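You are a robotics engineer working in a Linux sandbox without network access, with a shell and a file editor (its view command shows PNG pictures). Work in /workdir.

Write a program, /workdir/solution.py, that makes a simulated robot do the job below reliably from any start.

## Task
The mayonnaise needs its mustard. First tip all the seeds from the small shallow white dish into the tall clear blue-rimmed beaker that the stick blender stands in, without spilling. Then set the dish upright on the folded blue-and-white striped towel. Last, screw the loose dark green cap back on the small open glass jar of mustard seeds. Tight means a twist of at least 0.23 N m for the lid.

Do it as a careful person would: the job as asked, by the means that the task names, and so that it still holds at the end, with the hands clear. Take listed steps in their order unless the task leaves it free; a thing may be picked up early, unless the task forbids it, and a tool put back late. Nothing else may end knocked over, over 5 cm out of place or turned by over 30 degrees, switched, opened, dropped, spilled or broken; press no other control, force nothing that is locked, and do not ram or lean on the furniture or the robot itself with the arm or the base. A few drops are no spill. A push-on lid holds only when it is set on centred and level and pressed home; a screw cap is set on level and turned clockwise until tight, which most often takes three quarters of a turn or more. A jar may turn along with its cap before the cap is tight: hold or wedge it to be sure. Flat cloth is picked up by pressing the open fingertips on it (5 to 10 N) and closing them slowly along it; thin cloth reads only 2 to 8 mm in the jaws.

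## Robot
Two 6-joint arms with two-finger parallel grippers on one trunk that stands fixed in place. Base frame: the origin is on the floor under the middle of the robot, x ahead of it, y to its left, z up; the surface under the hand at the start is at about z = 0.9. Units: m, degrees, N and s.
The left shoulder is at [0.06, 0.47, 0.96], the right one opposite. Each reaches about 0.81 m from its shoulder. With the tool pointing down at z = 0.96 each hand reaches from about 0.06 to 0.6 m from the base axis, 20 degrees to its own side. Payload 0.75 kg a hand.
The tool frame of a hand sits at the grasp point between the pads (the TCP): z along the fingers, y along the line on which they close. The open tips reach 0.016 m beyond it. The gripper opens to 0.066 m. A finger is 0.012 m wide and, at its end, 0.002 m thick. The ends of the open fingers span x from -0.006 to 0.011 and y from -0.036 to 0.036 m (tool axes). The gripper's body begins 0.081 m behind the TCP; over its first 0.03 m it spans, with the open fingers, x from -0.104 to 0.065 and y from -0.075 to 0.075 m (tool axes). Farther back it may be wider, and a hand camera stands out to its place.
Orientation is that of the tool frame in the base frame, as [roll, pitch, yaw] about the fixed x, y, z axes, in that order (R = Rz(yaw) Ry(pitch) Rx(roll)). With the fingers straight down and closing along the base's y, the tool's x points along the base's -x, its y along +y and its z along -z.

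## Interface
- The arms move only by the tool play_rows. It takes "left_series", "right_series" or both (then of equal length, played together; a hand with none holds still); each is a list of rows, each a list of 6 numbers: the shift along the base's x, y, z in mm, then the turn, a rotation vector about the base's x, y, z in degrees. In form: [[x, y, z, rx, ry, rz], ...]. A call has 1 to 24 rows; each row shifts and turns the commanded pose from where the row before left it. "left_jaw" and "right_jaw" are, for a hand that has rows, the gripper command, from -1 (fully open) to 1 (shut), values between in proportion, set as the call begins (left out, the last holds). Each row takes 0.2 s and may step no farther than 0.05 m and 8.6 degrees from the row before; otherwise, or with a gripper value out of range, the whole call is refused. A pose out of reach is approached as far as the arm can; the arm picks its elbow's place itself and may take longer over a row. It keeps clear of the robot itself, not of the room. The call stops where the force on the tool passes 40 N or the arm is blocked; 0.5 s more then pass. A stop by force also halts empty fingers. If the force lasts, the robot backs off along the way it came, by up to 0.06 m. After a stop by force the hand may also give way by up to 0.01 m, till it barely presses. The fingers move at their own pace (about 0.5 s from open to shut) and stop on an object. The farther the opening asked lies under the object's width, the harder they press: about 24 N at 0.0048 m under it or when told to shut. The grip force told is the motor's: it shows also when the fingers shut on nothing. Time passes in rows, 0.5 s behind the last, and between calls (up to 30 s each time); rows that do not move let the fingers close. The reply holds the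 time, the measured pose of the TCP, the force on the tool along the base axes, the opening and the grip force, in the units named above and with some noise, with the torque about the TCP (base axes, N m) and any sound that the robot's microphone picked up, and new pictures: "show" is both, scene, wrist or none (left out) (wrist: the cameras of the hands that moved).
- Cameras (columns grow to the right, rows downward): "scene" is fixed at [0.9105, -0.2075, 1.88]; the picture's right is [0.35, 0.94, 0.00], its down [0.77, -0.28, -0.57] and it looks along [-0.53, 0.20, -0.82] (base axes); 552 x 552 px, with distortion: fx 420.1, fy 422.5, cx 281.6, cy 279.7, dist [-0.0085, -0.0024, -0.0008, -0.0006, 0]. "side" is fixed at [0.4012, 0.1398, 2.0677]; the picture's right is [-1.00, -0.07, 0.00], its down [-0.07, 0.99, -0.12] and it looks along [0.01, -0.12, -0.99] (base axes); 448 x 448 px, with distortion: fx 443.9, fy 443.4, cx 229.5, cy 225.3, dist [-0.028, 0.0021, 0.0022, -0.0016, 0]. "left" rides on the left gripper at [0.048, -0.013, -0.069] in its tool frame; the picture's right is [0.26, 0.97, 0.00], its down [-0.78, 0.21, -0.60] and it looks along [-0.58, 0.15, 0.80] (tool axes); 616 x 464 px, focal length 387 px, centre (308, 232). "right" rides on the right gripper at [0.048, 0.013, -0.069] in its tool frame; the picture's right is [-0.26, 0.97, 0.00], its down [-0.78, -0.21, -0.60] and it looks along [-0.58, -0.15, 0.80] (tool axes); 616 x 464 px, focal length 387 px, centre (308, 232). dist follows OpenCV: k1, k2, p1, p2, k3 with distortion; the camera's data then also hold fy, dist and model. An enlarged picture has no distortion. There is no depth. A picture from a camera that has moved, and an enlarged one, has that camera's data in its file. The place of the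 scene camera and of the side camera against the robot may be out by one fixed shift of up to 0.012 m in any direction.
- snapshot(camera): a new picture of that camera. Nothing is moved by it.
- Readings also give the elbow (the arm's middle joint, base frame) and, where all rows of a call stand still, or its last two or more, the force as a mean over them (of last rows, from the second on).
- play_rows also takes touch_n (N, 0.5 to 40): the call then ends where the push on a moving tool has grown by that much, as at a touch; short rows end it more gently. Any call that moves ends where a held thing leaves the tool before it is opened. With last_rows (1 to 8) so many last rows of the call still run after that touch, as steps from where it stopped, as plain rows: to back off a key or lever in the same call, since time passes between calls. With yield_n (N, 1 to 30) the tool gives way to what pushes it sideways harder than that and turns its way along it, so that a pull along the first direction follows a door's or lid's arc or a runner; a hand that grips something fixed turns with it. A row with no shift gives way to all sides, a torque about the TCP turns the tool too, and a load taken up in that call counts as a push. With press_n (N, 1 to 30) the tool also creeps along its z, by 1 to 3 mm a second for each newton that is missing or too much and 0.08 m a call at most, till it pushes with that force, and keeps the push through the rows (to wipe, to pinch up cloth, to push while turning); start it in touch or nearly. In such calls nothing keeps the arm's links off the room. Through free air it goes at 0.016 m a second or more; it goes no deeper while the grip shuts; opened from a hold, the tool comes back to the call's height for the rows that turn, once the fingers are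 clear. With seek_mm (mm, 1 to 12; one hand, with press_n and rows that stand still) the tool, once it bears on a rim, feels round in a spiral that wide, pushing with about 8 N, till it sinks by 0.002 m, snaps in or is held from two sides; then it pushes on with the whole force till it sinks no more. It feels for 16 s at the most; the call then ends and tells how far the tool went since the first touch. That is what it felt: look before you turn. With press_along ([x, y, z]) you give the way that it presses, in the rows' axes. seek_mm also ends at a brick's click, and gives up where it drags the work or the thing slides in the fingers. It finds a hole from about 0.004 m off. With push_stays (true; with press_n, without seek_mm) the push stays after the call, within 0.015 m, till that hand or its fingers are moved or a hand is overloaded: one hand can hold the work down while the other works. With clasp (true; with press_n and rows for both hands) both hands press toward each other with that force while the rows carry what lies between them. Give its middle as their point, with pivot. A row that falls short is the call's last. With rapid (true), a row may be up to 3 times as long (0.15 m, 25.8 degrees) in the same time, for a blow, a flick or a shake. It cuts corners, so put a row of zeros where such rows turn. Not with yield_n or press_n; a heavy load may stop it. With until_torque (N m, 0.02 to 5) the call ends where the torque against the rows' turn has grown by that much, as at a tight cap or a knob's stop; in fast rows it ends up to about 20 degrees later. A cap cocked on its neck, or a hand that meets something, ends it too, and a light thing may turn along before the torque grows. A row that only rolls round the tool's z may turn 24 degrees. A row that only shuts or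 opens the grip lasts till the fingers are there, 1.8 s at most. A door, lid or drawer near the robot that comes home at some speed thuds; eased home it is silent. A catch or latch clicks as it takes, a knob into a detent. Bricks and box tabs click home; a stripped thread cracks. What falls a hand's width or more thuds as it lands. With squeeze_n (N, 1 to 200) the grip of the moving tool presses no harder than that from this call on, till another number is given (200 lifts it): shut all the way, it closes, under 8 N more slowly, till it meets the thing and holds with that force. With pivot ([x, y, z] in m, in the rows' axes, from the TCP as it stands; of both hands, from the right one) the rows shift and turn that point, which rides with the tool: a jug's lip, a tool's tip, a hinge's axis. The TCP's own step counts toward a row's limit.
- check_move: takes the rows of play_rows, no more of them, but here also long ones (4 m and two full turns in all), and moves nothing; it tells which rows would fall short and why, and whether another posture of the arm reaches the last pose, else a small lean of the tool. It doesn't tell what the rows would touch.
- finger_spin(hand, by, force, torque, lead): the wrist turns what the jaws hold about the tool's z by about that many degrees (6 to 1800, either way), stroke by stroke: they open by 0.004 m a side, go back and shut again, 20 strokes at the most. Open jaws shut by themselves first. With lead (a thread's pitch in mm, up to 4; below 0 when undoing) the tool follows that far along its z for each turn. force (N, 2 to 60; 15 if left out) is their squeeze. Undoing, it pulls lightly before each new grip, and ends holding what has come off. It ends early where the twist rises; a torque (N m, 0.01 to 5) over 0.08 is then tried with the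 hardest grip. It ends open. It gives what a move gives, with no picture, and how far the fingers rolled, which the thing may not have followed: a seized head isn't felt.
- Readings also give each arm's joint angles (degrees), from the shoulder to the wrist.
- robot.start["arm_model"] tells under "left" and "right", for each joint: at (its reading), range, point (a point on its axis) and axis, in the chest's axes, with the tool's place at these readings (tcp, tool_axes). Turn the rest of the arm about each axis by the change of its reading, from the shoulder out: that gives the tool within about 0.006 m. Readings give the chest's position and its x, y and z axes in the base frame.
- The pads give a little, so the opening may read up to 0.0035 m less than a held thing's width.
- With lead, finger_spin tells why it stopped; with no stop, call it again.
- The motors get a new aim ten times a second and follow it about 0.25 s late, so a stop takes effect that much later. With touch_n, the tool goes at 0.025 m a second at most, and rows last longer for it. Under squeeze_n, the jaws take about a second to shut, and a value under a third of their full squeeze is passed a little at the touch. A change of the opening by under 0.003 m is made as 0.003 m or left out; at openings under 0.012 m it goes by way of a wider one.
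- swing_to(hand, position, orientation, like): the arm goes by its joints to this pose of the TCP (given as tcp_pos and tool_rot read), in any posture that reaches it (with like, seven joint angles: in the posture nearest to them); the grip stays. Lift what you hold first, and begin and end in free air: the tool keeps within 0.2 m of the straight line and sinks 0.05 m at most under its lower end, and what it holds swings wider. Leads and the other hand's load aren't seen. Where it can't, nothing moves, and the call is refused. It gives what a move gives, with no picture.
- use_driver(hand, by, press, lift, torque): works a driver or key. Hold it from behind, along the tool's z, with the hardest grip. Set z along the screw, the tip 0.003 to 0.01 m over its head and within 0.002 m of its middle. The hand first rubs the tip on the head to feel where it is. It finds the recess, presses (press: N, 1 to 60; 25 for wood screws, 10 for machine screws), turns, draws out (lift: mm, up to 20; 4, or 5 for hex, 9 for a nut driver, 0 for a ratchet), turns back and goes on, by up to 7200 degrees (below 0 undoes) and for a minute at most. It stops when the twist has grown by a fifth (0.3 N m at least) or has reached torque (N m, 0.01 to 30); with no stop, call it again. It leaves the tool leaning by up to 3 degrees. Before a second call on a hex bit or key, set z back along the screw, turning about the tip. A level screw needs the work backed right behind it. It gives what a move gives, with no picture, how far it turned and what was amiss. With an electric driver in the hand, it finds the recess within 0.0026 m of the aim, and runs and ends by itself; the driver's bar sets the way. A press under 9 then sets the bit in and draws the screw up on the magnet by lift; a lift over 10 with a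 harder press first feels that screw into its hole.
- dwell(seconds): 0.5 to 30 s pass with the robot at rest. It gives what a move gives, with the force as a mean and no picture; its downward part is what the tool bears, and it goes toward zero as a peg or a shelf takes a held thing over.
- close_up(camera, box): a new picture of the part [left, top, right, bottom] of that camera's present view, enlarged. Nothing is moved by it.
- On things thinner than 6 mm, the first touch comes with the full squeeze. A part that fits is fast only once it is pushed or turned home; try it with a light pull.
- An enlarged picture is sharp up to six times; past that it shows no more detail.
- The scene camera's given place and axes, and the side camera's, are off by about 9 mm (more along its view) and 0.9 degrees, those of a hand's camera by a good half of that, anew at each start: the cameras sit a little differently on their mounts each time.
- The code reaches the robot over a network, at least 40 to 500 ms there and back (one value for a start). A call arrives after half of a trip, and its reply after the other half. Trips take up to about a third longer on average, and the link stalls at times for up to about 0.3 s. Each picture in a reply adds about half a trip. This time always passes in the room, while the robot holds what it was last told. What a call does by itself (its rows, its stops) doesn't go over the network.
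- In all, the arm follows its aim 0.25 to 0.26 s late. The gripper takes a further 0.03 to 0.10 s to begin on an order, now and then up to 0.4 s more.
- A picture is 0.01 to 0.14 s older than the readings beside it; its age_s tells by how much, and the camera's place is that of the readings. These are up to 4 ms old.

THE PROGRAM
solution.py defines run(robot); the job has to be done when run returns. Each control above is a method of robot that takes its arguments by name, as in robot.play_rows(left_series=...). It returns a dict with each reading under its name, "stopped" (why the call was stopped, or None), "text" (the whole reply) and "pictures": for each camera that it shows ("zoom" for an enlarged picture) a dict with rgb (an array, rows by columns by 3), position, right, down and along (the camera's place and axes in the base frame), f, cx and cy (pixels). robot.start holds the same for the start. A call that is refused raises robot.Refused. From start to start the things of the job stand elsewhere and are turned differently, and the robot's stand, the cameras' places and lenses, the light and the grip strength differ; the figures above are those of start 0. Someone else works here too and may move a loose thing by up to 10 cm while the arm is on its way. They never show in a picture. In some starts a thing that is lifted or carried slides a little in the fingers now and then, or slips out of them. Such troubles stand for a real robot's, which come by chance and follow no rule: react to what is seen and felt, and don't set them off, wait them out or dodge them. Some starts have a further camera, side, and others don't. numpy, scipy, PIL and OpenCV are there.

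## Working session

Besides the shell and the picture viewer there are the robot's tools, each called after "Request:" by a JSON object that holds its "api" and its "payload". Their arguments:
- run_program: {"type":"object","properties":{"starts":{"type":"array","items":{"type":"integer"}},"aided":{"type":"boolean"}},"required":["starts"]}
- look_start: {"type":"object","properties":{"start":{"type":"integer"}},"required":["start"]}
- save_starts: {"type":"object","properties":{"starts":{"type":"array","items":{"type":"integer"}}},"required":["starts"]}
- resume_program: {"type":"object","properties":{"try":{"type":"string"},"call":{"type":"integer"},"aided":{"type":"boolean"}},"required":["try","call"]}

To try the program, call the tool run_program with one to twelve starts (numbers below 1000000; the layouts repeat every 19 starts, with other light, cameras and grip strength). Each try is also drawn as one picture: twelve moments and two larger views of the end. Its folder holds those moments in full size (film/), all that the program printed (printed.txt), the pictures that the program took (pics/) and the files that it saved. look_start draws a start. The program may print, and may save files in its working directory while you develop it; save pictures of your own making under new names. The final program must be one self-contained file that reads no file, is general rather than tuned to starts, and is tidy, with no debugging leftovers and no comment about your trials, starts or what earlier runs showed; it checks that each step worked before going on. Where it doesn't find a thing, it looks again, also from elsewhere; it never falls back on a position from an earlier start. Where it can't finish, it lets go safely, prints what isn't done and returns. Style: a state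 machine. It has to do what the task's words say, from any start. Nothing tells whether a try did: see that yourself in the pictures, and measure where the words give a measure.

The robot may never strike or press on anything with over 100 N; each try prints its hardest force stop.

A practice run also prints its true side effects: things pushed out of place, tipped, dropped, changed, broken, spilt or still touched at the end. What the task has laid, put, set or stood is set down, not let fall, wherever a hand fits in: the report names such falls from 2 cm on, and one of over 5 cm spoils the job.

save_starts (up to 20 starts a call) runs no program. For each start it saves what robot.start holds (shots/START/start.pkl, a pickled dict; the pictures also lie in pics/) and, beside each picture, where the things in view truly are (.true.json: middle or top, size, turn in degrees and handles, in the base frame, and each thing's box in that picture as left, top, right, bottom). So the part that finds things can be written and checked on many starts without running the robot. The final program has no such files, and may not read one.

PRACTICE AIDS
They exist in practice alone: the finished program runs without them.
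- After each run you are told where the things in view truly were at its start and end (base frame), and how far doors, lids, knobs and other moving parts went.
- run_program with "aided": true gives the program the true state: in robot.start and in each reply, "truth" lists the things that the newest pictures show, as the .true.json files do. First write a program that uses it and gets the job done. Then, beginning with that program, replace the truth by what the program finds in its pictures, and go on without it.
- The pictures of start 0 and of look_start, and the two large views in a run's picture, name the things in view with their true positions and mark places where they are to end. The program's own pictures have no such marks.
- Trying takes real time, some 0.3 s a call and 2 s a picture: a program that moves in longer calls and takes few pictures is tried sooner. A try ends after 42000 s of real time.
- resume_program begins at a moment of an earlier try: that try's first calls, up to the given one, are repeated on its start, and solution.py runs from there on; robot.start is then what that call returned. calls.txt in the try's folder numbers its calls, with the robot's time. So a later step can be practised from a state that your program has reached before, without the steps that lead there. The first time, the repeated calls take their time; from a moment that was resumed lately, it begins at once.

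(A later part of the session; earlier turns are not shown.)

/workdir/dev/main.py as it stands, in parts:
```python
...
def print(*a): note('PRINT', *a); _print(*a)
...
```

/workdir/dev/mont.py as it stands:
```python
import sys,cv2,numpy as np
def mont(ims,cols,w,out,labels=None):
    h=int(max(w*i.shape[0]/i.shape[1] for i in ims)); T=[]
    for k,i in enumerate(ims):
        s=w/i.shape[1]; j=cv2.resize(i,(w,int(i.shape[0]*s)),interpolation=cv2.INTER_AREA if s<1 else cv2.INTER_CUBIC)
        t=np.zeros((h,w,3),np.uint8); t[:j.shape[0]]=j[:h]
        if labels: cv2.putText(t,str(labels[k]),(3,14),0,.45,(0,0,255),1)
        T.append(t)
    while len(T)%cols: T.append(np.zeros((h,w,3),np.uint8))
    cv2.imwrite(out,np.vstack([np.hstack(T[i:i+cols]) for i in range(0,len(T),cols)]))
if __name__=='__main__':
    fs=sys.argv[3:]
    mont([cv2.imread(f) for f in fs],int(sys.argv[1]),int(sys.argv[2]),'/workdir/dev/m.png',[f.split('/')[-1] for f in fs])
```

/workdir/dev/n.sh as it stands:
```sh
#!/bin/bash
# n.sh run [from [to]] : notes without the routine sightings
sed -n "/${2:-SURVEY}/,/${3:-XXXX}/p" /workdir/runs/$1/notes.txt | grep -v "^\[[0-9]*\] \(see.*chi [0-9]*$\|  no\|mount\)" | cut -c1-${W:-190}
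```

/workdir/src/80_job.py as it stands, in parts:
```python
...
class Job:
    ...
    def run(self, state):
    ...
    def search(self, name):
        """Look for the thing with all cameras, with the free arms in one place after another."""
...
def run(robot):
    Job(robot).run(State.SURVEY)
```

```bash
cd /workdir && ls dev | head -100 && ls runs 2>/dev/null | tail -15; ls; cat dev/lib.py; cat dev/t29.py; cat dev/t70.py
```

```text
base.py
build.sh
calls.py
cams.pkl
e1.py
e10.py
e2.py
e3.py
e4.py
e5.py
e6.py
e7.py
e8.py
e9.py
ed.py
fits.py
fric.pkl
grip.py
helds.pkl
kin.py
last_good.py
lib.py
lst.py
m.png
m0.png
m1.png
m_beaker.png
m_cap.png
m_dish.png
m_jar.png
main.py
mont.py
mouths.pkl
n.sh
ov.py
ovs.py
p1.py
p2.py
p3.py
p4.py
p5.py
p6.py
p7.py
p8.py
resume.py
show.py
slide.py
slides.py
spill.py
stop_at.py
t1.py
t10.py
t11.py
t2.py
t20.py
t21.py
t22.py
t23.py
t24.py
t25.py
t26.py
t27.py
t28.py
t29.py
t3.py
t4.py
t40.py
t41.py
t42.py
t43.py
t44.py
t45.py
t46.py
t5.py
t50.py
t51.py
t52.py
t53.py
t54.py
t55.py
t56.py
t57.py
t58.py
t59.py
t6.py
t60.py
t61.py
t62.py
t63.py
t64.py
t65.py
t66.py
t67.py
t68.py
t69.py
t7.py
t70.py
t8.py
t9.py
trace.py
018_start18
018_start6
018_start8
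019_start16
020_start16
021_start39
021_start40
021_start41
021_start42
021_start43
021_start44
021_start45
021_start46
021_start47
021_start48
dev
pics
runs
shots
solution.py
src
start0
import glob,sys,pickle,json
sys.path.insert(0,'/workdir/dev')
for _f in sorted(glob.glob('/workdir/src/*.py')): exec(compile(open(_f).read(),_f,'exec'))
from mont import mont
np.set_printoptions(precision=4,suppress=True,linewidth=200)
def rpose(r,h): return pose(r[h+'_tcp_pos'],Rotation.from_euler('xyz',r[h+'_tool_rot'],degrees=True).as_matrix())
def truth(s):
    T={}
    for f in glob.glob(f'/workdir/shots/{s%19}/pics/*.true.json'):
        for t in json.load(open(f))['things']: T[t['name']]=t
    return {k:np.array(T[n]['centre'][:2]+[.9]) for k,n in NAMES.items()}
NAMES=dict(dish='dish of mustard seeds',jar='mustard seed jar',cap='lid',beaker='blending beaker',towel='folded tea towel')
def hand_view(r,h,mount,key=None):
    t=rpose(r,h); v=View(r['pictures'][key or h],h); v.frame=t@mount; hide_fingers(v,h,t,r[h+'_width']); v.rgb=r['pictures'][key or h]['rgb']; return v
def mount_of(log,h):
    r=log[0][2]; nom=inverse(rpose(r,h))@View(r['pictures'][h]).given
    sh=[(View(r['pictures'][h]),r[h+'_width']) for t,k,r in log if t in('start','width','home','over') and h in r['pictures'] and r[h+'_width']>.045]
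    return camera_mount(h,nom,sh)
def draw(v,rgb,shape,frame,size=None):
    pts,n,e=shape.outline(v,frame); u=v.project(apply(frame,pts)); c=(u.min(0)+u.max(0))/2; q=max(np.ptp(u,axis=0))*.6; k=(size or 300)/2/q
    M=np.array([[k,0,-(c[0]-q)*k],[0,k,-(c[1]-q)*k]]); im=cv2.warpAffine(rgb[...,::-1].copy(),M,(size or 300,)*2,flags=cv2.INTER_CUBIC)
    for p,ee in zip(u[::2]*k+M[:,2],e[::2]): cv2.circle(im,(int(p[0]*16),int(p[1]*16)),14,(0,0,255) if ee<2 else (0,255,0),-1,cv2.LINE_AA,4)
    return im
def load(run):
    d=sorted(glob.glob(f'/workdir/runs/{run}'))[-1]; log=pickle.load(open(d+'/log.pkl','rb'))
    for e in log:
        for p in e[2]['pictures'].values():
            if p['rgb'].ndim<3: p['rgb']=cv2.imdecode(p['rgb'],1)
    return log
def sheet(ims,cols,width,labels=None):
    out=[]
    H=int(width*max(i.shape[0]/i.shape[1] for i in ims))
    for k,i in enumerate(ims):
        i=cv2.resize(np.ascontiguousarray(i[...,::-1]),(width,int(width*i.shape[0]/i.shape[1])),interpolation=cv2.INTER_AREA); i=np.pad(i,((0,H-i.shape[0]),(0,0),(0,0)))
        if labels: cv2.putText(i,str(labels[k]),(3,14),0,.5,(0,0,255),1,cv2.LINE_AA)
        out.append(i)
    while len(out)%cols: out.append(out[0]*0)
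    cv2.imwrite('/workdir/dev/m.png',np.vstack([np.hstack(out[i:i+cols]) for i in range(0,len(out),cols)]))
def pics(log,idx): return [list(log[i][2]['pictures'].values())[0]['rgb'] for i in idx]
def overlay(log,i,k=-1,mask=True):
    e=log[i]; p=list(e[2]['pictures'].values())[0]; im=p['rgb'].copy()
    if 'fits' not in e[3]: return im
    n,vf,g,a,fr,m,s=e[3]['fits'][k]; v=View(p); v.frame=vf
    if mask:
        free=cv2.imdecode(e[3]['free'],0); im[cv2.Canny(free,50,100)>0]=(0,255,255)
    pts,_,ed=SHAPES[n].outline(v,fr)
    for u,ee in zip(v.project(apply(fr,pts))[::2],ed[::2]): cv2.circle(im,tuple(np.clip(u,-999,9999).astype(int).tolist()),2,(255,0,0) if ee<2 else (0,200,0),-1)
    return im
def logged_view(log,i,k=0):
    e=log[i]; c,p=list(e[2]['pictures'].items())[0]; v=View(p,e[1].get('camera')); v.frame=e[3]['fits'][k][1]; v.free=cv2.imdecode(e[3]['free'],0).astype(np.float32)/255; v.rgb=p['rgb']; return v,e[3]['fits'][k][2]
def job_at(run,state,n=0):
    C=pickle.load(open(sorted(glob.glob('/workdir/runs/'+run))[-1]+'/check.pkl','rb')); d=[x for x in map(pickle.loads,C.values()) if x['state']==state][n]
    j=Job.__new__(Job); j.link=Link.__new__(Link); j.link.readings=d['readings']; j.world=World(); j.world.__dict__.update(d['world']); j.__dict__.update(d['job'])
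    j.arms={h:Arm(h,j.link,j.world) for h in HANDS}; j.left,j.right=j.arms['left'],j.arms['right']
    for h,a in j.arms.items(): a.__dict__.update(d['arms'][h]); a.load=a.load and Load(*a.load)
    j.eyes=Eyes.__new__(Eyes); j.eyes.__dict__.update(d['eyes'],link=j.link,world=j.world,arms=j.arms); j.dish_arm=j.arms[d['dish_arm']]; return j
exec(open('/workdir/dev/lib.py').read())
import time,warnings
warnings.simplefilter('error',RuntimeWarning)
REST=np.array([0,-19.2,90.8,0,108.8,0])
def mkworld(s,rng=None):
    w=World(); T=truth(s)
    if rng is not None:
        n=rng.choice(['dish','dish','jar','cap','towel'])
        while 1:
            p=T[n]+rng.uniform(.04,.1)*heading(rng.uniform(0,360))
            if p[0]>.26+FOOTPRINT[n][0] and all(norm(p-v)>FOOTPRINT[n][0]+FOOTPRINT[k][0]+.02 for k,v in T.items() if k!=n): break
        T[n]=p
    for k,v in T.items(): w.frames[k]=pose(v)
    w.lean_votes[np.abs(w.leans-20)<3]=1; w.free_depth=max(v[0] for k,v in T.items() if k!='beaker')+.09
    return w
oth=arm_balls('right',REST,hand_balls('right',.066))
def plan(w):
    opts=[]
    for k,(G,dis) in enumerate(RIM_GRIPS):
        held=Room(w,'left',hand_balls('left',.005,Load('dish',inverse(G))),oth[-1:],('dish',))
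        pours=ways_to_pour(w,held,inverse(G)); picks=ways_to_pinch(Room(w,'left',hand_balls('left',.024),oth[-1:],('dish',)),w.place('dish'),G,REST)
        opts+=[(dis+a+b,k,a,b,q,p,held) for a,q in picks for b,p in pours]
    opts.sort(key=lambda o:o[0])
    for n,(c,k,a,b,q,p,held) in enumerate(opts):
        if level_carry(held,inverse(RIM_GRIPS[k][0]),q,p[0]) is not None:
            t=w.place('towel')+.017*UP; room=Room(w,'left',held.body,oth[-1:],('dish','towel'))
            qq,pl=way_to_set_down(room,[t+d*unit((SHOULDER['left']-t)*[1,1,0]) for d in np.arange(0,.15,.01)],inverse(RIM_GRIPS[k][0]),p[0])
            return f'n{n} grip {k} pick {a:.1f} pour {b:.1f} {q[2:].round()} {p[0][2:].round()} {p[-1][2:].round()} towel off {norm(pl-t) if pl is not None else 9:.2f}'
if __name__=='__main__':
  for s in range(19):
    t=time.time(); print(s,plan(mkworld(s)),round(time.time()-t,1))
  rng=np.random.default_rng(0); 
  for s in range(60):
    w=mkworld(s,rng)
    if plan(w) is None: print('FAIL',s,{k:w.place(k)[:2] for k in THINGS})
exec(open('/workdir/dev/lib.py').read())
import os,re
for d in sorted(sum([glob.glob('/workdir/runs/'+a) for a in sys.argv[1:]],[])):
    run=os.path.basename(d)
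    try: g=job_at(run,'GRIP_CAP')
    except Exception: continue
    log=pickle.load(open(d+'/log.pkl','rb')); e=[e for e in log if 'mouth' in e[3]][0]; p=dict(e[2]['pictures']['right']); p['rgb']=cv2.imdecode(p['rgb'],1); v=View(p,'right'); out=[]
    m=g.world.mount['right']
    for h,dip,back in ((.059,10,.004),(.065,10,.004),(.065,6,.004),(.065,6,.007)):
        rot=pointing(0,dip); v.frame=pose(h*UP-back*rot[:,2],rot)@m; out.append(int(v.project(ring(.0195,.104))[:,1].max()))
    f=e[3]['fits'][0]; tool=f[1]@inverse(m); v.frame=f[1]; hide_fingers(v,'right',tool,g.right.width)
    h=fitted_in_hand(v,SHAPES['jar'],f[2],tool,0.001,1.5)
    rel=lambda fr:(apply(inverse(tool)@fr,.059*UP)*1e3).round()
    print(run[:3],run[9:],(m[:3,3]*1e3).round(),out,'actual',int(v.project(apply(f[4],ring(.0195,.104)))[:,1].max()),'taken',rel(f[2]),f'fit m{f[5]:.2f}',rel(f[4]),f'ih m{h.match:.2f}',rel(h.frame),'w',g.right.width)
```

```bash
cd /workdir && cat src/60_room.py; cat src/10_geometry.py; dev/n.sh 021_start40 HOLD_JAR | head -60
```

```text
# --------------------------------------------------------------------------------------
# Clearance. Bodies are sets of balls, each a row of x, y, z and radius.
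# --------------------------------------------------------------------------------------

# A finger in tool axes, with y counted outward from the jaw's face.
FINGER_BALLS = np.array([(4, 3, 11, 6), (3, 5, -3, 10), (1, 10, -23, 16), (0, 16, -46, 22), (0, 16, -66, 23)]) / 1000
PALM_BALLS = np.array([(x, y, -101, 22) for x in (-15, 15) for y in (-55, -20, 20, 55)]
                      + [(x, y, z, 15) for x, z in ((-96, -111), (-78, -119)) for y in (-10, 10)]
                      + [(-50, 0, -130, 24), (0, 0, -140, 35), (0, 0, -190, 38)]) / 1000
CAMERA_BALL = {"left": (0.052, -0.014, -0.075, 0.016), "right": (0.052, 0.014, -0.075, 0.016)}
CLUTTER_HEIGHT = 0.12

# A held thing, with its pose in the tool frame as last seen and as it was taken.
Load = collections.namedtuple("Load", "name frame taken", defaults=[None])


def balls(centres, radius):
    return np.concatenate([centres, np.broadcast_to(radius, centres.shape[:-1])[..., None]], -1)


LOAD_BALLS = {"dish": np.vstack([balls(ring(0.035, 0.022, 16), 0.009), balls(ring(0.02, 0.009, 8), 0.01)]),
              "jar": balls(np.outer([0.022, 0.05, 0.082], UP), 0.023),
              "cap": balls(ring(0.01, 0.009, 6), 0.01)}


def hand_balls(hand, width, load=None):
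    """The hand with what it holds, in tool axes."""
    finger = FINGER_BALLS + [0, width / 2, 0, 0]
    parts = [finger, finger * [1, -1, 1, 1], PALM_BALLS, CAMERA_BALL[hand]]
    if load is not None:
        parts.append(balls(apply(load.frame, LOAD_BALLS[load.name][:, :3]), LOAD_BALLS[load.name][:, 3]))
    return np.vstack(parts)


def arm_balls(hand, q, body):
    """The hand's body and the forearm, for each posture."""
    tool, elbow = tool_pose(hand, q), elbow_place(hand, q)[..., None, :]
    centres = body[:, :3] @ tool[..., :3, :3].swapaxes(-1, -2) + tool[..., None, :3, 3]
    wrist = tool[..., None, :3, 3] - WRIST_TO_TCP * tool[..., None, :3, 2]
    forearm = elbow + np.linspace(0, 0.85, 7)[:, None] * (wrist - elbow)
    return np.concatenate([balls(centres, body[:, 3]), balls(forearm, 0.04)], -2)


class Room:
    """What one arm has to keep clear of. Behind the things of the job the counter counts as crowded."""

    def __init__(self, world, hand, body, other_arm, ignore=()):
        self.hand, self.body, self.floor, self.back = hand, body, world.counter_z, world.free_depth
        standing = {name: (*world.place(name)[:2], *FOOTPRINT[name]) for name in world.frames}
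        self.posts = np.array([post for name, post in standing.items() if name not in ignore]).reshape(-1, 4)
        self.balls = other_arm
        if "beaker" in standing:
            self.balls = np.vstack([other_arm, balls(*blender_spheres(world.place("beaker"), world.blender_azimuth))])

    def clearance(self, q):
        """The smallest gap round the arm in each posture. The counter's height is known best."""
        mine = arm_balls(self.hand, q, self.body)
        height = mine[..., 2] - self.floor
        gaps = np.minimum(height + 0.008, self._gap(self.back - mine[..., 0], height - CLUTTER_HEIGHT))
        for x, y, radius, top in self.posts:
            gaps = np.minimum(gaps, self._gap(np.hypot(mine[..., 0] - x, mine[..., 1] - y) - radius, height - top))
        for ball in self.balls:
            gaps = np.minimum(gaps, norm(mine[..., :3] - ball[:3]) - ball[3])
        return (gaps - mine[..., 3]).min(-1)

    def cost(self, q, least=0.006):
        """Strain and nearness for each posture; infinite where it is out of reach or too near."""
        cost = strain(q)
        reached = np.isfinite(cost)
        gap = self.clearance(q[reached])
        cost[reached] += np.where(gap > least, 4 * np.exp((least - gap) / 0.008), np.inf)
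        return cost

    def route(self, start, goal):
        """A way through free air by the joints, raised as far as needed; None if there is none."""
        ends = self.clearance(np.array([start, goal]))
        best, best_gap = None, -0.012
        for rise, fall in sorted(itertools.product((0, 7, 14, 24, 36), repeat=2), key=sum):
            over = [start - rise * LOWER, goal - fall * LOWER]
            path = np.vstack([joint_line(a, b) for a, b in zip([start] + over, over + [goal]) if np.any(a != b)]
                             or [goal])
            tips = tool_pose(self.hand, path)[:, :3, 3]
            along = np.r_[0, np.cumsum(norm(np.diff(tips, axis=0)))]
            wanted = np.minimum(np.minimum(ends[0] + 0.15 * along, ends[1] + 0.15 * (along[-1] - along)), 0.035)
            gap = (self.clearance(path) - wanted).min()
            if gap > -0.003:
                return path
            if gap > best_gap:
                best, best_gap = path, gap
        return best

    @staticmethod
    def _gap(beside, above):
        return np.hypot(np.maximum(beside, 0), np.maximum(above, 0)) + np.minimum(np.maximum(beside, above), 0)


import collections
import enum
import itertools

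import cv2
import numpy as np
from scipy.ndimage import gaussian_filter1d
from scipy.optimize import least_squares
from scipy.spatial.transform import Rotation

# --------------------------------------------------------------------------------------
# Geometry. A pose is a 4 x 4 matrix; lengths are in metres and angles in degrees.
# --------------------------------------------------------------------------------------

X, Y, UP = np.eye(3)
COUNTER_Z = 0.9


def norm(v):
    return np.linalg.norm(v, axis=-1)


def unit(v):
    v = np.asarray(v, float)
    return v / np.maximum(norm(v), 1e-12)[..., None]


def heading(azimuth):
    a = np.radians(azimuth)
    return np.stack([np.cos(a), np.sin(a), np.zeros_like(a)], -1)


def azimuth_of(v):
    return np.degrees(np.arctan2(v[1], v[0]))


def wrapped(angle):
    return (angle + 180.0) % 360.0 - 180.0


def turn(vector):
    return cv2.Rodrigues(np.radians(np.asarray(vector, float)))[0]


def turn_vector(rot):
    return Rotation.from_matrix(rot).as_rotvec(degrees=True)


def angle_between(a, b):
    return np.degrees(np.arctan2(norm(np.cross(a, b)), np.dot(a, b)))


def turn_onto(a, b):
    """The shortest rotation that takes direction a to direction b."""
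    return turn(unit(np.cross(a, b)) * angle_between(a, b))


def pose(place=(0, 0, 0), rot=np.eye(3)):
    result = np.zeros(np.broadcast_shapes(np.shape(place)[:-1], np.shape(rot)[:-2]) + (4, 4))
    result[..., :3, :3], result[..., :3, 3], result[..., 3, 3] = rot, place, 1
    return result


def inverse(frame):
    return pose(-frame[:3, :3].T @ frame[:3, 3], frame[:3, :3].T)


def apply(frame, points):
    return np.asarray(points) @ frame[:3, :3].T + frame[:3, 3]


def shifted(frame, shift):
    return pose(shift) @ frame


def turned_about(frame, point, rot):
    return pose(point - rot @ point, rot) @ frame


def nudged(frame, change):
    """The pose shifted by change[:3] and turned on the spot by change[3:]."""
    return pose(frame[:3, 3] + change[:3], turn(change[3:]) @ frame[:3, :3])


def upright(frame, place):
    """The pose at that place, stood upright by the shortest turn."""
    return pose(place, turn_onto(frame[:3, 2], UP) @ frame[:3, :3])


def tilt_of(frame):
    return angle_between(frame[:3, 2], UP)


def change_between(a, b):
    return np.r_[b[:3, 3] - a[:3, 3], turn_vector(b[:3, :3] @ a[:3, :3].T)]


def straight(a, b, step=0.03, step_angle=7.0):
    """Poses on the straight way from a (left out) to b."""
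    change = change_between(a, b)
    count = int(np.ceil(max(norm(change[:3]) / step, norm(change[3:]) / step_angle, 1)))
    return [nudged(a, change * k / count) for k in range(1, count + 1)]


def ring(radius, height, count=48):
    return radius * heading(np.arange(count) * 360.0 / count) + height * UP


[74] ===== HOLD_JAR t 121.000
[93] PRINT HOLD_JAR: the fingers have missed the jar
[93] ===== RECOVER t 157.400
[101] ===== HOLD_JAR t 175.900
[160] PRINT HOLD_JAR: the jar is nowhere to be seen
[160] ===== RECOVER t 237.200
[164] ===== HOLD_JAR t 244.300
[223] PRINT HOLD_JAR: the jar is nowhere to be seen
[223] ===== RECOVER t 306.600
[227] ===== HOLD_JAR t 313.800
[286] PRINT HOLD_JAR: the jar is nowhere to be seen
[286] ===== RECOVER t 376.000
[290] ===== HOLD_JAR t 383.300
[349] PRINT HOLD_JAR: the jar is nowhere to be seen
[349] ===== RECOVER t 445.500
[353] ===== HOLD_JAR t 452.600
[412] PRINT HOLD_JAR: the jar is nowhere to be seen
[412] ===== RECOVER t 514.700
[416] ===== HOLD_JAR t 521.800
[475] PRINT HOLD_JAR: the jar is nowhere to be seen
[475] ===== RECOVER t 583.600
[479] ===== HOLD_JAR t 590.700
[538] PRINT HOLD_JAR: the jar is nowhere to be seen
[538] ===== RECOVER t 652.900
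[542] ===== HOLD_JAR t 660.100
[601] PRINT HOLD_JAR: the jar is nowhere to be seen
[601] ===== RECOVER t 721.700
[605] ===== HOLD_JAR t 728.800
[664] PRINT HOLD_JAR: the jar is nowhere to be seen
[664] ===== RECOVER t 790.500
[668] ===== HOLD_JAR t 797.600
[727] PRINT HOLD_JAR: the jar is nowhere to be seen
[727] ===== RECOVER t 859.800
[731] ===== HOLD_JAR t 867.000
[790] PRINT HOLD_JAR: the jar is nowhere to be seen
[790] ===== RECOVER t 928.700
[794] ===== HOLD_JAR t 935.800
[853] PRINT HOLD_JAR: the jar is nowhere to be seen
[853] ===== RECOVER t 997.900
[857] ===== HOLD_JAR t 1005.100
[916] PRINT HOLD_JAR: the jar is nowhere to be seen
[916] ===== RECOVER t 1067.700
[920] ===== GIVE_UP t 1074.800
[925] PRINT Done: tipping all the seeds into the beaker.
[925] PRINT Done: setting the dish on the towel.
[925] PRINT Not done: screwing the cap tight.
[928] END
```

```bash
cd /workdir && cat dev/n.sh; dev/n.sh 021_start40 60 100 | head -60; cat dev/t43.py; cat dev/t68.py; cat dev/resume.py; cat dev/trace.py
```

```text
#!/bin/bash
# n.sh run [from [to]] : notes without the routine sightings
sed -n "/${2:-SURVEY}/,/${3:-XXXX}/p" /workdir/runs/$1/notes.txt | grep -v "^\[[0-9]*\] \(see.*chi [0-9]*$\|  no\|mount\)" | cut -c1-${W:-190}
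[160] PRINT HOLD_JAR: the jar is nowhere to be seen
[160] ===== RECOVER t 237.200
[164] ===== HOLD_JAR t 244.300
[223] PRINT HOLD_JAR: the jar is nowhere to be seen
[223] ===== RECOVER t 306.600
[227] ===== HOLD_JAR t 313.800
[286] PRINT HOLD_JAR: the jar is nowhere to be seen
[286] ===== RECOVER t 376.000
[290] ===== HOLD_JAR t 383.300
[349] PRINT HOLD_JAR: the jar is nowhere to be seen
[349] ===== RECOVER t 445.500
[353] ===== HOLD_JAR t 452.600
[412] PRINT HOLD_JAR: the jar is nowhere to be seen
[412] ===== RECOVER t 514.700
[416] ===== HOLD_JAR t 521.800
[475] PRINT HOLD_JAR: the jar is nowhere to be seen
[475] ===== RECOVER t 583.600
[479] ===== HOLD_JAR t 590.700
[538] PRINT HOLD_JAR: the jar is nowhere to be seen
[538] ===== RECOVER t 652.900
[542] ===== HOLD_JAR t 660.100
[601] PRINT HOLD_JAR: the jar is nowhere to be seen
[601] ===== RECOVER t 721.700
[605] ===== HOLD_JAR t 728.800
[664] PRINT HOLD_JAR: the jar is nowhere to be seen
[664] ===== RECOVER t 790.500
[668] ===== HOLD_JAR t 797.600
[727] PRINT HOLD_JAR: the jar is nowhere to be seen
[727] ===== RECOVER t 859.800
[731] ===== HOLD_JAR t 867.000
[790] PRINT HOLD_JAR: the jar is nowhere to be seen
[790] ===== RECOVER t 928.700
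[794] ===== HOLD_JAR t 935.800
[853] PRINT HOLD_JAR: the jar is nowhere to be seen
[853] ===== RECOVER t 997.900
[857] ===== HOLD_JAR t 1005.100
[916] PRINT HOLD_JAR: the jar is nowhere to be seen
[916] ===== RECOVER t 1067.700
[920] ===== GIVE_UP t 1074.800
[925] PRINT Done: tipping all the seeds into the beaker.
[925] PRINT Done: setting the dish on the towel.
[925] PRINT Not done: screwing the cap tight.
[928] END
exec(open('/workdir/dev/t29.py').read().replace("__name__=='__main__'","0"))
class FA(Arm):
    def __init__(s,h,w): s.hand,s.world,s.load,s.rest=h,w,None,REST; s.q=REST; s.w=.066
    joints=joints_read=property(lambda s:s.q); width=property(lambda s:s.w)
def mkjob(w):
    j=Job.__new__(Job); j.world=w; j.cap_is_on=False; w.front=.25; j.arms={h:FA(h,w) for h in HANDS}; j.left,j.right=j.arms['left'],j.arms['right']; return j
if __name__=='__main__':
  for s in range(19):
    w=mkworld(s); w.frames['dish']=pose(w.place('towel')+.016*UP); j=mkjob(w); home=w.place('jar')
    h=ways_to_hold_jar(j.room(j.right,['jar'],.066),home,home); o=way_to_screw(j.room(j.left,["jar"],.048),pose(home))
    t0=time.time(); p,side,q=j.best_hold(); dt=time.time()-t0
    print(s,home[:2].round(2),f'L{norm((home-SHOULDER["left"])[:2]):.2f} R{norm((home-SHOULDER["right"])[:2]):.2f} over {o[0]:.1f}',f'hold {h[0][0]:.1f} {h[0][2][0][2:].round()}' if h else 'none',f'-> {norm(p-home):.2f} side {side-azimuth_of(home-SHOULDER["right"]):.0f}',q[2:].round(),f'{dt:.1f}s')
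exec(open('/workdir/dev/lib.py').read())
import os,re
for d in sorted(sum([glob.glob('/workdir/runs/'+a) for a in sys.argv[1:]],[])):
    run=os.path.basename(d)
    try: j=job_at(run,'SCREW_CAP'); g=job_at(run,'GRIP_CAP')
    except Exception: continue
    log=pickle.load(open(d+'/log.pkl','rb')); C=pickle.load(open(d+'/check.pkl','rb')); k=[k for k,b in C.items() if pickle.loads(b)['state']=='GRIP_CAP'][0]
    true=j.left.held[:3,3]-[0,0,.089]; cz=j.world.counter_z; out=[]
    shift=j.__class__.sighted_jar(type('x',(),dict(neck_sighting=g.neck_sighting,world=j.world))())[:3,3]-g.sighted_jar()[:3,3]
    for e in log[k-5:k+1]:
        for f in e[3].get('fits',[]):
            if f[0]=='jar':
                eye=f[1][:3,3]; s=apply(f[4],.09*UP)-eye; p=eye+s*(cz+.09-eye[2])/s[2]-.09*UP
                out.append(f"m{f[5]:.2f} {((f[4][:3,3]+shift-true)*1e3).round().astype(int)}>{((p+shift-true)[:2]*1e3).round().astype(int)}")
    print(run[:3],run[9:],f"counter {(cz-true[2])*1e3:.1f}",*out)
import sys,pickle,glob,base64,zlib
d=sorted(glob.glob('/workdir/runs/'+sys.argv[1]))[-1]; C=pickle.load(open(d+'/check.pkl','rb'))
ks=[k for k,b in C.items() if pickle.loads(b)['state']==sys.argv[2]]; k=ks[int(sys.argv[3]) if len(sys.argv)>3 else 0]
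open('/workdir/solution.py','a').write(f"\nimport base64,zlib\nBLOB=zlib.decompress(base64.b64decode({base64.b64encode(zlib.compress(C[k]))!r}))\n"); print(d.split('/')[-1],'call',k,'of',ks)

# ---- development tracing (not part of the final program) ----
import pickle, time, traceback
np.set_printoptions(precision=4, suppress=True, linewidth=200)
NAMES = dict(dish='dish of mustard seeds', jar='mustard seed jar', cap='lid', beaker='blending beaker', towel='folded tea towel')
LOG, TRUE, NOTES = [], {}, []
def note(*a):
    NOTES.append(f'[{len(LOG)-1}] ' + ' '.join(f'{x:.3f}' if isinstance(x, (float, np.floating)) else str(x) for x in a))
def _truth(r):
    t = r.get('truth')
    if t:
        if isinstance(t, dict):
            t = t.get('things') or [x for v in t.values() for x in (v['things'] if isinstance(v, dict) else v)]
        for x in t:
            for k, n in NAMES.items():
                if x['name'] == n: TRUE[k] = x
_init = Link.__init__
def _i(self, robot):
    _init(self, robot); LOG.append(['start', {}, robot.start, {}]); _truth(robot.start)
Link.__init__ = _i
_call = Link.call
def _c(self, control, **k):
    r = _call(self, control, **k); LOG.append([control, k, r, {}]); _truth(r)
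    if r.get('stopped'): note('STOPPED', control, r['stopped'])
    for line in r['text'].split('\n'):
        if 'sound' in line or 'heard' in line: note('SOUND', line)
    return r
Link.call = _c
def finish():
    for e in LOG:
        e[2] = dict(e[2]); e[2]['pictures'] = {c: dict(p, rgb=cv2.imencode('.png', np.asarray(p['rgb']))[1]) for c, p in (e[2].get('pictures') or {}).items()}
    pickle.dump(LOG, open('log.pkl', 'wb')); open('notes.txt', 'w').write('\n'.join(NOTES) + '\n')
```

```bash
cd /workdir && grep -n "=====\|PRINT\|STOPPED\|SOUND" runs/021_start42/notes.txt | sed -n 6,14p; cat dev/calls.py; grep "HOLD_JAR" -A14 runs/021_start42/notes.txt | head -16 | cut -c1-150
```

```text
35:[62] ===== PASS_DISH t 81.500
37:[69] ===== PINCH_DISH t 101.800
42:[82] ===== SET_DISH t 125.100
49:[93] ===== CHECK_DISH t 140.300
52:[98] ===== HOLD_JAR t 148.700
59:[130] ===== SIGHT_NECK t 211.000
63:[145] PRINT SIGHT_NECK: the jar's neck doesn't show clearly
64:[145] ===== RECOVER t 230.100
65:[147] ===== SIGHT_NECK t 233.700
# usage: calls.py run hand from to
exec(open('/workdir/dev/lib.py').read())
log=load(sys.argv[1]); h=sys.argv[2]
for i in range(int(sys.argv[3]),min(int(sys.argv[4])+1,len(log))):
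    c,k,r,_=log[i]
    if h+'_series' in k: print(i,len(k[h+'_series']),np.sum(k[h+'_series'],0).round(),'->',r[h+'_tcp_pos'],(np.delete(r[h+'_joint angles'],2)*JOINT_SENSE[h]).round(),'F',np.round(r[h+'_contact_force']),'w',r[h+'_width'],'STOP' if r['stopped'] else '')
[98] ===== HOLD_JAR t 148.700
[100] see jar right m0.89 s1.00 c0.48 [0.487 0.152 0.901] chi 6
[105]   no jar right m0.75 s0.29 c0.00 [0.49  0.156 0.902] 
[105]   no jar right m0.44 s0.47 c0.31 [0.599 0.125 0.903] 
[105]   no jar right m0.66 s0.21 c0.28 [0.501 0.086 0.902] 
[107] see jar scene m0.88 s0.77 c0.72 [0.487 0.152 0.901] chi 4
[109] see jar right m0.90 s0.55 c1.00 [0.487 0.152 0.901] chi 2
[130] ===== SIGHT_NECK t 211.000
[132]   no jar scene m0.71 s0.34 c0.48 [0.39  0.128 0.875] 
[134] see jar side m0.84 s0.65 c0.61 [0.407 0.129 0.901] chi 40
[139] not on jar m0.21 s1.00 [ 9.7  4.1 88.9] tilt 1.6 turned 0 
[145] PRINT SIGHT_NECK: the jar's neck doesn't show clearly
[145] ===== RECOVER t 230.100
[147] ===== SIGHT_NECK t 233.700
[149]   no jar scene m0.53 s0.52 c0.00 [0.387 0.159 0.918] 
```

```bash
cd /workdir && python dev/calls.py 021_start42 right 108 131 2>&1 | tail -30; git status 2>/dev/null | head -3; cat src/*.py | diff - dev/last_good.py | wc -l
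```

```text
108 8 [  0.   1. -52.  -4.   2.   0.] -> [0.4241, 0.1132, 0.9811] [ 61.  38.  82.  27. -24. -25.] F [ 1. -2.  4.] w 0.0657 
110 12 [43. 49. -1.  0.  0. -1.] -> [0.465, 0.1618, 0.9751] [ 60.  51.  57.  46. -14. -46.] F [-13. -15.   5.] w 0.0657 
111 6 [  1.  -2. -10.  -0.  -0.  -0.] -> [0.4649, 0.1626, 0.9677] [ 60.  52.  58.  44. -15. -43.] F [-4. -6.  4.] w 0.0657 
112 5 [ 2. -1.  1.  0. -0. -0.] -> [0.4668, 0.1612, 0.9688] [ 60.  52.  58.  42. -16. -42.] F [-1. -0.  4.] w 0.0657 
113 6 [-1.  1. 13.  1. -0.  0.] -> [0.4673, 0.1609, 0.9687] [ 60.  52.  58.  44. -16. -43.] F [-3. -4.  1.] w 0.0418 
114 6 [ 0.  0.  0.  0. -0. -0.] -> [0.4664, 0.1616, 0.9696] [ 60.  52.  58.  42. -16. -42.] F [ 0. -1.  0.] w 0.0448 
115 6 [-0.  0.  0.  0. -0. -0.] -> [0.4665, 0.1616, 0.9697] [ 60.  52.  58.  44. -16. -43.] F [ -7. -10.   2.] w 0.0409 
116 6 [ 0. -0. 20.  1. -1. -0.] -> [0.4672, 0.1616, 0.9696] [ 60.  52.  57.  46. -15. -45.] F [-4. -4. -5.] w 0.0409 
117 5 [-1. -0.  8.  0. -1.  0.] -> [0.4671, 0.1617, 0.9711] [ 60.  52.  57.  46. -15. -46.] F [ 6.  9. -9.] w 0.0409 
118 5 [-0. -2.  1. -0. -0. -0.] -> [0.4669, 0.1615, 0.9715] [ 60.  52.  57.  46. -15. -46.] F [ 14.  17. -12.] w 0.0409 
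119 5 [-0. -0.  6.  0. -0.  0.] -> [0.4676, 0.1603, 0.9762] [ 60.  51.  57.  48. -15. -48.] F [  7.  10. -11.] w 0.0409 
120 14 [-90. -27.  -2.   2.   0.   2.] -> [0.3786, 0.1327, 0.9873] [ 67.  38.  83.  34. -28. -31.] F [10. 18. -7.] w 0.0414 
121 6 [  3.  -1. -29.  -3.   1.  -1.] -> [0.3794, 0.1315, 0.9874] [ 67.  38.  83.  36. -29. -32.] F [2. 0. 4.] w 0.0414 
122 6 [  4.  -2. -10.  -1.   0.  -0.] -> [0.3796, 0.1315, 0.9871] [ 67.  38.  83.  37. -28. -33.] F [-0.  5.  5.] w 0.0414 
123 6 [ 1. -1. -9. -0.  1. -0.] -> [0.3808, 0.1308, 0.9867] [ 67.  38.  83.  36. -28. -32.] F [ 2.  9. 10.] w 0.0412 
124 6 [ 0. -1. -9. -1.  0. -0.] -> [0.3827, 0.129, 0.9861] [ 67.  38.  83.  37. -29. -34.] F [-0.  3. 11.] w 0.041 
125 5 [-1.  1. -8. -1.  0.  1.] -> [0.3828, 0.1295, 0.9859] [ 66.  38.  83.  36. -28. -32.] F [-3. -1. 15.] w 0.041 
126 5 [-4.  2. -7. -1.  0.  0.] -> [0.3828, 0.1297, 0.9855] [ 66.  38.  83.  36. -29. -33.] F [-1. -4. 16.] w 0.041 
127 7 [ -2.   0. -15.  -0.   1.   0.] -> [0.3824, 0.1307, 0.9847] [ 66.  38.  83.  35. -29. -32.] F [ 1.  0. 24.] w 0.0409 
128 6 [ -3.  -1. -16.  -1.   1.   0.] -> [0.3828, 0.1299, 0.9784] [ 66.  38.  83.  36. -29. -32.] F [ 0. -5. 25.] w 0.0399 
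129 6 [-3.  0. -8. -1.  0.  1.] -> [0.3816, 0.13, 0.9704] [ 66.  39.  83.  35. -29. -31.] F [ 5.  3. 26.] w 0.0401 
130 6 [ 2.  0.  5.  1. -0. -0.] -> [0.3812, 0.1298, 0.9681] [ 66.  39.  83.  35. -29. -31.] F [ 2. -2. 23.] w 0.0397 
0
```

```bash
cd /workdir && grep -n "=====" runs/017_start4/notes.txt | grep -A1 "HOLD_JAR\|RELEASE_JAR"; python - <<'E' 2>&1 | tail -40
import re,subprocess
t=open('/workdir/runs/017_start4/notes.txt').read()
a=int(re.search(r'\[(\d+)\] ===== SIGHT_NECK',t)[1])
print(subprocess.run(f'python dev/calls.py 017_start4 right {a-12} {a}',shell=True,capture_output=True,text=True).stdout)
a=int(re.search(r'\[(\d+)\] ===== PARK',t)[1])
print(subprocess.run(f'python dev/calls.py 017_start4 right {a-14} {a}',shell=True,capture_output=True,text=True).stdout)
E
```

```text
54:[106] ===== HOLD_JAR t 144.400
61:[131] ===== SIGHT_NECK t 190.100
--
139:[302] ===== RELEASE_JAR t 415.800
140:[312] ===== PARK t 437.500
119 5 [ 1. -2. -7. -0.  0. -0.] -> [0.4669, 0.1613, 0.9692] [ 60.  52.  57.  44. -15. -44.] F [1. 2. 4.] w 0.0657 
120 6 [-1.  1. 13.  1. -0.  0.] -> [0.467, 0.1613, 0.9692] [ 60.  52.  57.  44. -15. -44.] F [-4. -4.  2.] w 0.0417 
121 6 [ 0.  0.  0. -0. -0.  0.] -> [0.4663, 0.162, 0.9702] [ 60.  52.  57.  43. -15. -43.] F [-6. -5.  3.] w 0.0408 
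122 6 [-0. -0. 20.  1. -0.  0.] -> [0.4669, 0.161, 0.9694] [ 60.  52.  57.  45. -14. -45.] F [ 2.  5. -7.] w 0.0408 
123 5 [-0.  0.  8.  0. -0.  0.] -> [0.4673, 0.1619, 0.9741] [ 60.  52.  57.  46. -14. -46.] F [-4. -2. -6.] w 0.0408 
124 5 [-1. -1. -2. -0. -0.  0.] -> [0.4672, 0.1614, 0.9726] [ 60.  52.  57.  47. -14. -47.] F [ 14.  16. -11.] w 0.0408 
125 5 [-1.  0.  5.  1. -0.  0.] -> [0.466, 0.1625, 0.9733] [ 60.  52.  57.  45. -14. -45.] F [ 10.  14. -12.] w 0.0408 
126 5 [ 1. -1.  5.  1.  0. -1.] -> [0.4661, 0.1613, 0.9783] [ 60.  51.  58.  46. -14. -45.] F [ 16.  19. -11.] w 0.0408 
127 14 [-87. -29.  -4.   1.  -0.   1.] -> [0.3819, 0.1315, 0.9812] [ 66.  38.  83.  35. -28. -31.] F [10. 20. -8.] w 0.0408 
128 5 [-2. -0. -5. -1.  0.  0.] -> [0.3798, 0.1304, 0.9787] [ 67.  38.  83.  36. -27. -33.] F [  8.  16. -10.] w 0.0408 
129 5 [  4.   1. -27.  -1.   0.  -0.] -> [0.3806, 0.1306, 0.9804] [ 66.  38.  83.  34. -28. -31.] F [-2. -5.  4.] w 0.0408 
130 6 [ -3.   2. -10.  -1.   0.   0.] -> [0.3799, 0.1309, 0.972] [ 66.  39.  84.  34. -29. -30.] F [ 1. -1.  4.] w 0.0408 
131 6 [ 1.  0.  5.  0. -0. -0.] -> [0.3801, 0.1306, 0.9712] [ 66.  39.  84.  34. -28. -31.] F [-4. -7.  0.] w 0.0408 

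304 5 [ 1.  0. 23.  1. -1. -0.] -> [0.3792, 0.1324, 0.9711] [ 67.  39.  83.  36. -28. -32.] F [  3.   5. -10.] w 0.0398 
305 5 [ 1. -1.  7.  1. -0. -0.] -> [0.3803, 0.132, 0.974] [ 67.  39.  83.  37. -28. -33.] F [  1.   1. -11.] w 0.0398 
306 5 [-1.  1.  5.  0. -1.  1.] -> [0.379, 0.1346, 0.9792] [ 67.  39.  82.  35. -28. -31.] F [  2.   6. -10.] w 0.0398 
307 13 [ 87.  28. -21.  -3.   1.  -1.] -> [0.4639, 0.162, 0.9867] [ 60.  50.  58.  41. -15. -42.] F [-13. -17.   3.] w 0.0398 
308 6 [  1.   0. -10.  -1.   1.  -0.] -> [0.4646, 0.1616, 0.9781] [ 60.  51.  58.  43. -15. -43.] F [-9. -9.  4.] w 0.0398 
309 6 [ 1.  0. -8.  0. -0. -0.] -> [0.4657, 0.1619, 0.9695] [ 60.  52.  58.  41. -16. -41.] F [-12. -14.   6.] w 0.0398 
310 6 [-2.  0.  8.  0. -0.  0.] -> [0.4663, 0.162, 0.9702] [ 60.  52.  58.  42. -16. -42.] F [-10. -14.   2.] w 0.0404 
311 6 [ 0.  0.  1.  0. -0. -0.] -> [0.4666, 0.163, 0.9743] [ 60.  52.  57.  42. -16. -42.] F [-10. -11.   1.] w 0.066 
312 11 [-46. -46.  22.   1.  -0.   1.] -> [0.4247, 0.1189, 0.9792] [ 61.  39.  80.  28. -24. -26.] F [12. 18. -6.] w 0.066 
```

```bash
cd /workdir && timeout 500 python dev/t43.py 2>&1 | tail -20
```

```text
0 [0.31 0.01] L0.52 R0.54 over inf hold 1.6 [136.   0. -44.  -0.] -> 0.04 side 0 [136.   0. -44.  -0.] 1.2s
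1 [0.29 0.02] L0.51 R0.54 over inf hold 1.6 [137.   0. -44.   0.] -> 0.03 side 0 [137.   0. -44.   0.] 1.1s
2 [0.34 0.05] L0.50 R0.59 over inf hold 1.6 [125.  -0. -40.   0.] -> 0.02 side 0 [125.  -0. -40.   0.] 1.7s
3 [0.33 0.11] L0.46 R0.64 over 0.0 hold 2.0 [111.  41. -40. -28.] -> 0.00 side -15 [111.  41. -40. -28.] 2.2s
4 [0.48 0.15] L0.53 R0.75 over inf hold 2.3 [ 82.  30. -23. -26.] -> 0.09 side -8 [ 82.  30. -23. -26.] 0.6s
5 [0.41 0.1 ] L0.51 R0.67 over inf hold 1.6 [106.  -0. -31.   0.] -> 0.03 side 0 [106.  -0. -31.   0.] 2.2s
6 [0.34 0.2 ] L0.38 R0.73 over 0.0 hold 1.7 [ 91.   0. -24.   0.] -> 0.00 side 0 [ 91.   0. -24.   0.] 2.0s
7 [0.28 0.18] L0.37 R0.68 over 0.0 hold 1.6 [104.   0. -30.  -0.] -> 0.00 side 0 [104.   0. -30.  -0.] 1.7s
8 [0.34 0.13] L0.44 R0.66 over 0.0 hold 1.6 [110.  -0. -33.   0.] -> 0.00 side 0 [110.  -0. -33.   0.] 2.3s
9 [0.31 0.21] L0.37 R0.72 over 0.0 hold 1.7 [ 93.  -0. -25.   0.] -> 0.00 side 0 [ 93.  -0. -25.   0.] 1.7s
10 [0.37 0.08] L0.49 R0.63 over 0.3 hold 1.6 [116.   0. -36.  -0.] -> 0.01 side 0 [116.   0. -36.  -0.] 2.0s
11 [0.34 0.08] L0.49 R0.61 over 0.0 hold 1.6 [120.  -0. -38.  -0.] -> 0.00 side 0 [120.  -0. -38.  -0.] 1.9s
12 [ 0.41 -0.01] L0.59 R0.58 over inf hold 1.9 [125.  39. -46. -24.] -> 0.10 side -15 [125.  39. -46. -24.] 1.2s
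13 [ 0.36 -0.  ] L0.56 R0.56 over inf hold 1.6 [133.   0. -43.  -0.] -> 0.07 side 0 [133.   0. -43.  -0.] 1.5s
14 [0.36 0.12] L0.46 R0.66 over 0.0 hold 1.6 [109.  -0. -33.  -0.] -> 0.00 side 0 [109.  -0. -33.  -0.] 2.2s
15 [0.36 0.16] L0.43 R0.70 over 0.0 hold 1.6 [100.   0. -29.  -0.] -> 0.00 side 0 [100.   0. -29.  -0.] 2.6s
16 [0.32 0.1 ] L0.45 R0.63 over 0.0 hold 1.8 [116.  21. -38. -15.] -> 0.00 side -15 [114.  40. -41. -28.] 1.9s
17 [0.29 0.16] L0.39 R0.67 over 0.0 hold 1.6 [107.  -0. -32.   0.] -> 0.00 side 0 [107.  -0. -32.   0.] 1.7s
18 [0.37 0.14] L0.45 R0.68 over 0.0 hold 1.6 [104.   0. -31.  -0.] -> 0.00 side 0 [104.   0. -31.  -0.] 2.5s
```

```bash
cd /workdir && sed -n 1,75p src/20_view.py
```

```text
# --------------------------------------------------------------------------------------
# Pictures
# --------------------------------------------------------------------------------------


def blurred(image, sigma):
    return cv2.GaussianBlur(image, (0, 0), sigma)


def sampled(image, pixels):
    pixels = np.asarray(pixels, np.float32)
    flat = pixels.reshape(-1, pixels.shape[-2], 2)
    values = cv2.remap(image, flat, None, cv2.INTER_LINEAR, borderMode=cv2.BORDER_REPLICATE)
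    return values.reshape(pixels.shape[:-1] + image.shape[2:])


class View:
    """A picture with its camera and its colour channels, balanced on the white counter."""

    def __init__(self, picture, camera=None):
        self.camera = camera
        self.joints_read = None
        axes = np.column_stack([picture["right"], picture["down"], picture["along"]])
        self.given = pose(picture["position"], Rotation.from_matrix(axes).as_matrix())
        self.frame = self.given
        self.focal = np.array([picture["f"], picture.get("fy", picture["f"])], float)
        self.centre = np.array([picture["cx"], picture["cy"]], float) - 0.5
        self.dist = picture.get("dist")
        rgb = np.asarray(picture["rgb"], np.float32)
        self.size = np.array(rgb.shape[1::-1])
        few = rgb[::4, ::4].reshape(-1, 3)
        pale = few[few.min(1) >= 0.7 * np.percentile(few.min(1), 95)]
        unclipped = pale[pale.max(1) < 250]
        cast = np.median(unclipped if len(unclipped) > 200 else pale, axis=0) + 1
        self.colour = rgb / cast * cast.mean() / max(float(np.median(pale)), 120.0)
        self.grey = self.colour.mean(2)
        red, green, blue = cv2.split(self.colour)
        self.teal = (0.6 * green + 0.4 * blue - red) - 1.2 * np.abs(green - blue)
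        self.amber = np.minimum(red - blue, 3 * np.minimum(red - green, green - blue))
        self.blue = blue - np.maximum(red, green)
        self.free = np.pad(np.ones(self.size[::-1] - 6, np.float32), 3)

    def project(self, points):
        local = apply(inverse(self.frame), points)
        xy = local[..., :2] / np.maximum(local[..., 2:], 0.005)
        return (xy + self._bend(xy)) * self.focal + self.centre

    def rays(self, pixels):
        xy = (np.asarray(pixels, float) - self.centre) / self.focal
        xy = xy - self._bend(xy - self._bend(xy))
        return unit(np.concatenate([xy, np.ones_like(xy[..., :1])], -1) @ self.frame[:3, :3].T)

    def at_height(self, pixels, z):
        rays = self.rays(pixels)
        return self.frame[:3, 3] + rays * (z - self.frame[2, 3]) / np.minimum(rays[..., 2:], -1e-3)

    def scale_at(self, point):
        """Pixels to the metre at that point."""
        return self.focal[0] / max((point - self.frame[:3, 3]) @ self.frame[:3, 2], 0.02)

    def hide(self, polygon, margin=5):
        """Leave a part of the picture out of all fits."""
        corners = np.clip(np.round(polygon), -1e4, 1e4).astype(np.int32).reshape(-1, 2)
        cv2.fillPoly(self.free, [corners], 0.0)
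        cv2.polylines(self.free, [corners], True, 0.0, 2 * margin)

    def hide_hull(self, points, margin=5):
        self.hide(cv2.convexHull(self.project(points).astype(np.float32)), margin)

    def hide_balls(self, body):
        for ball in body[apply(inverse(self.frame), body[:, :3])[:, 2] > 0.04]:
            radius = ball[3] * self.scale_at(ball[:3])
            self.hide(self.project(ball[:3]) + ring(radius, 0, 12)[:, :2])

    def _bend(self, xy):
```

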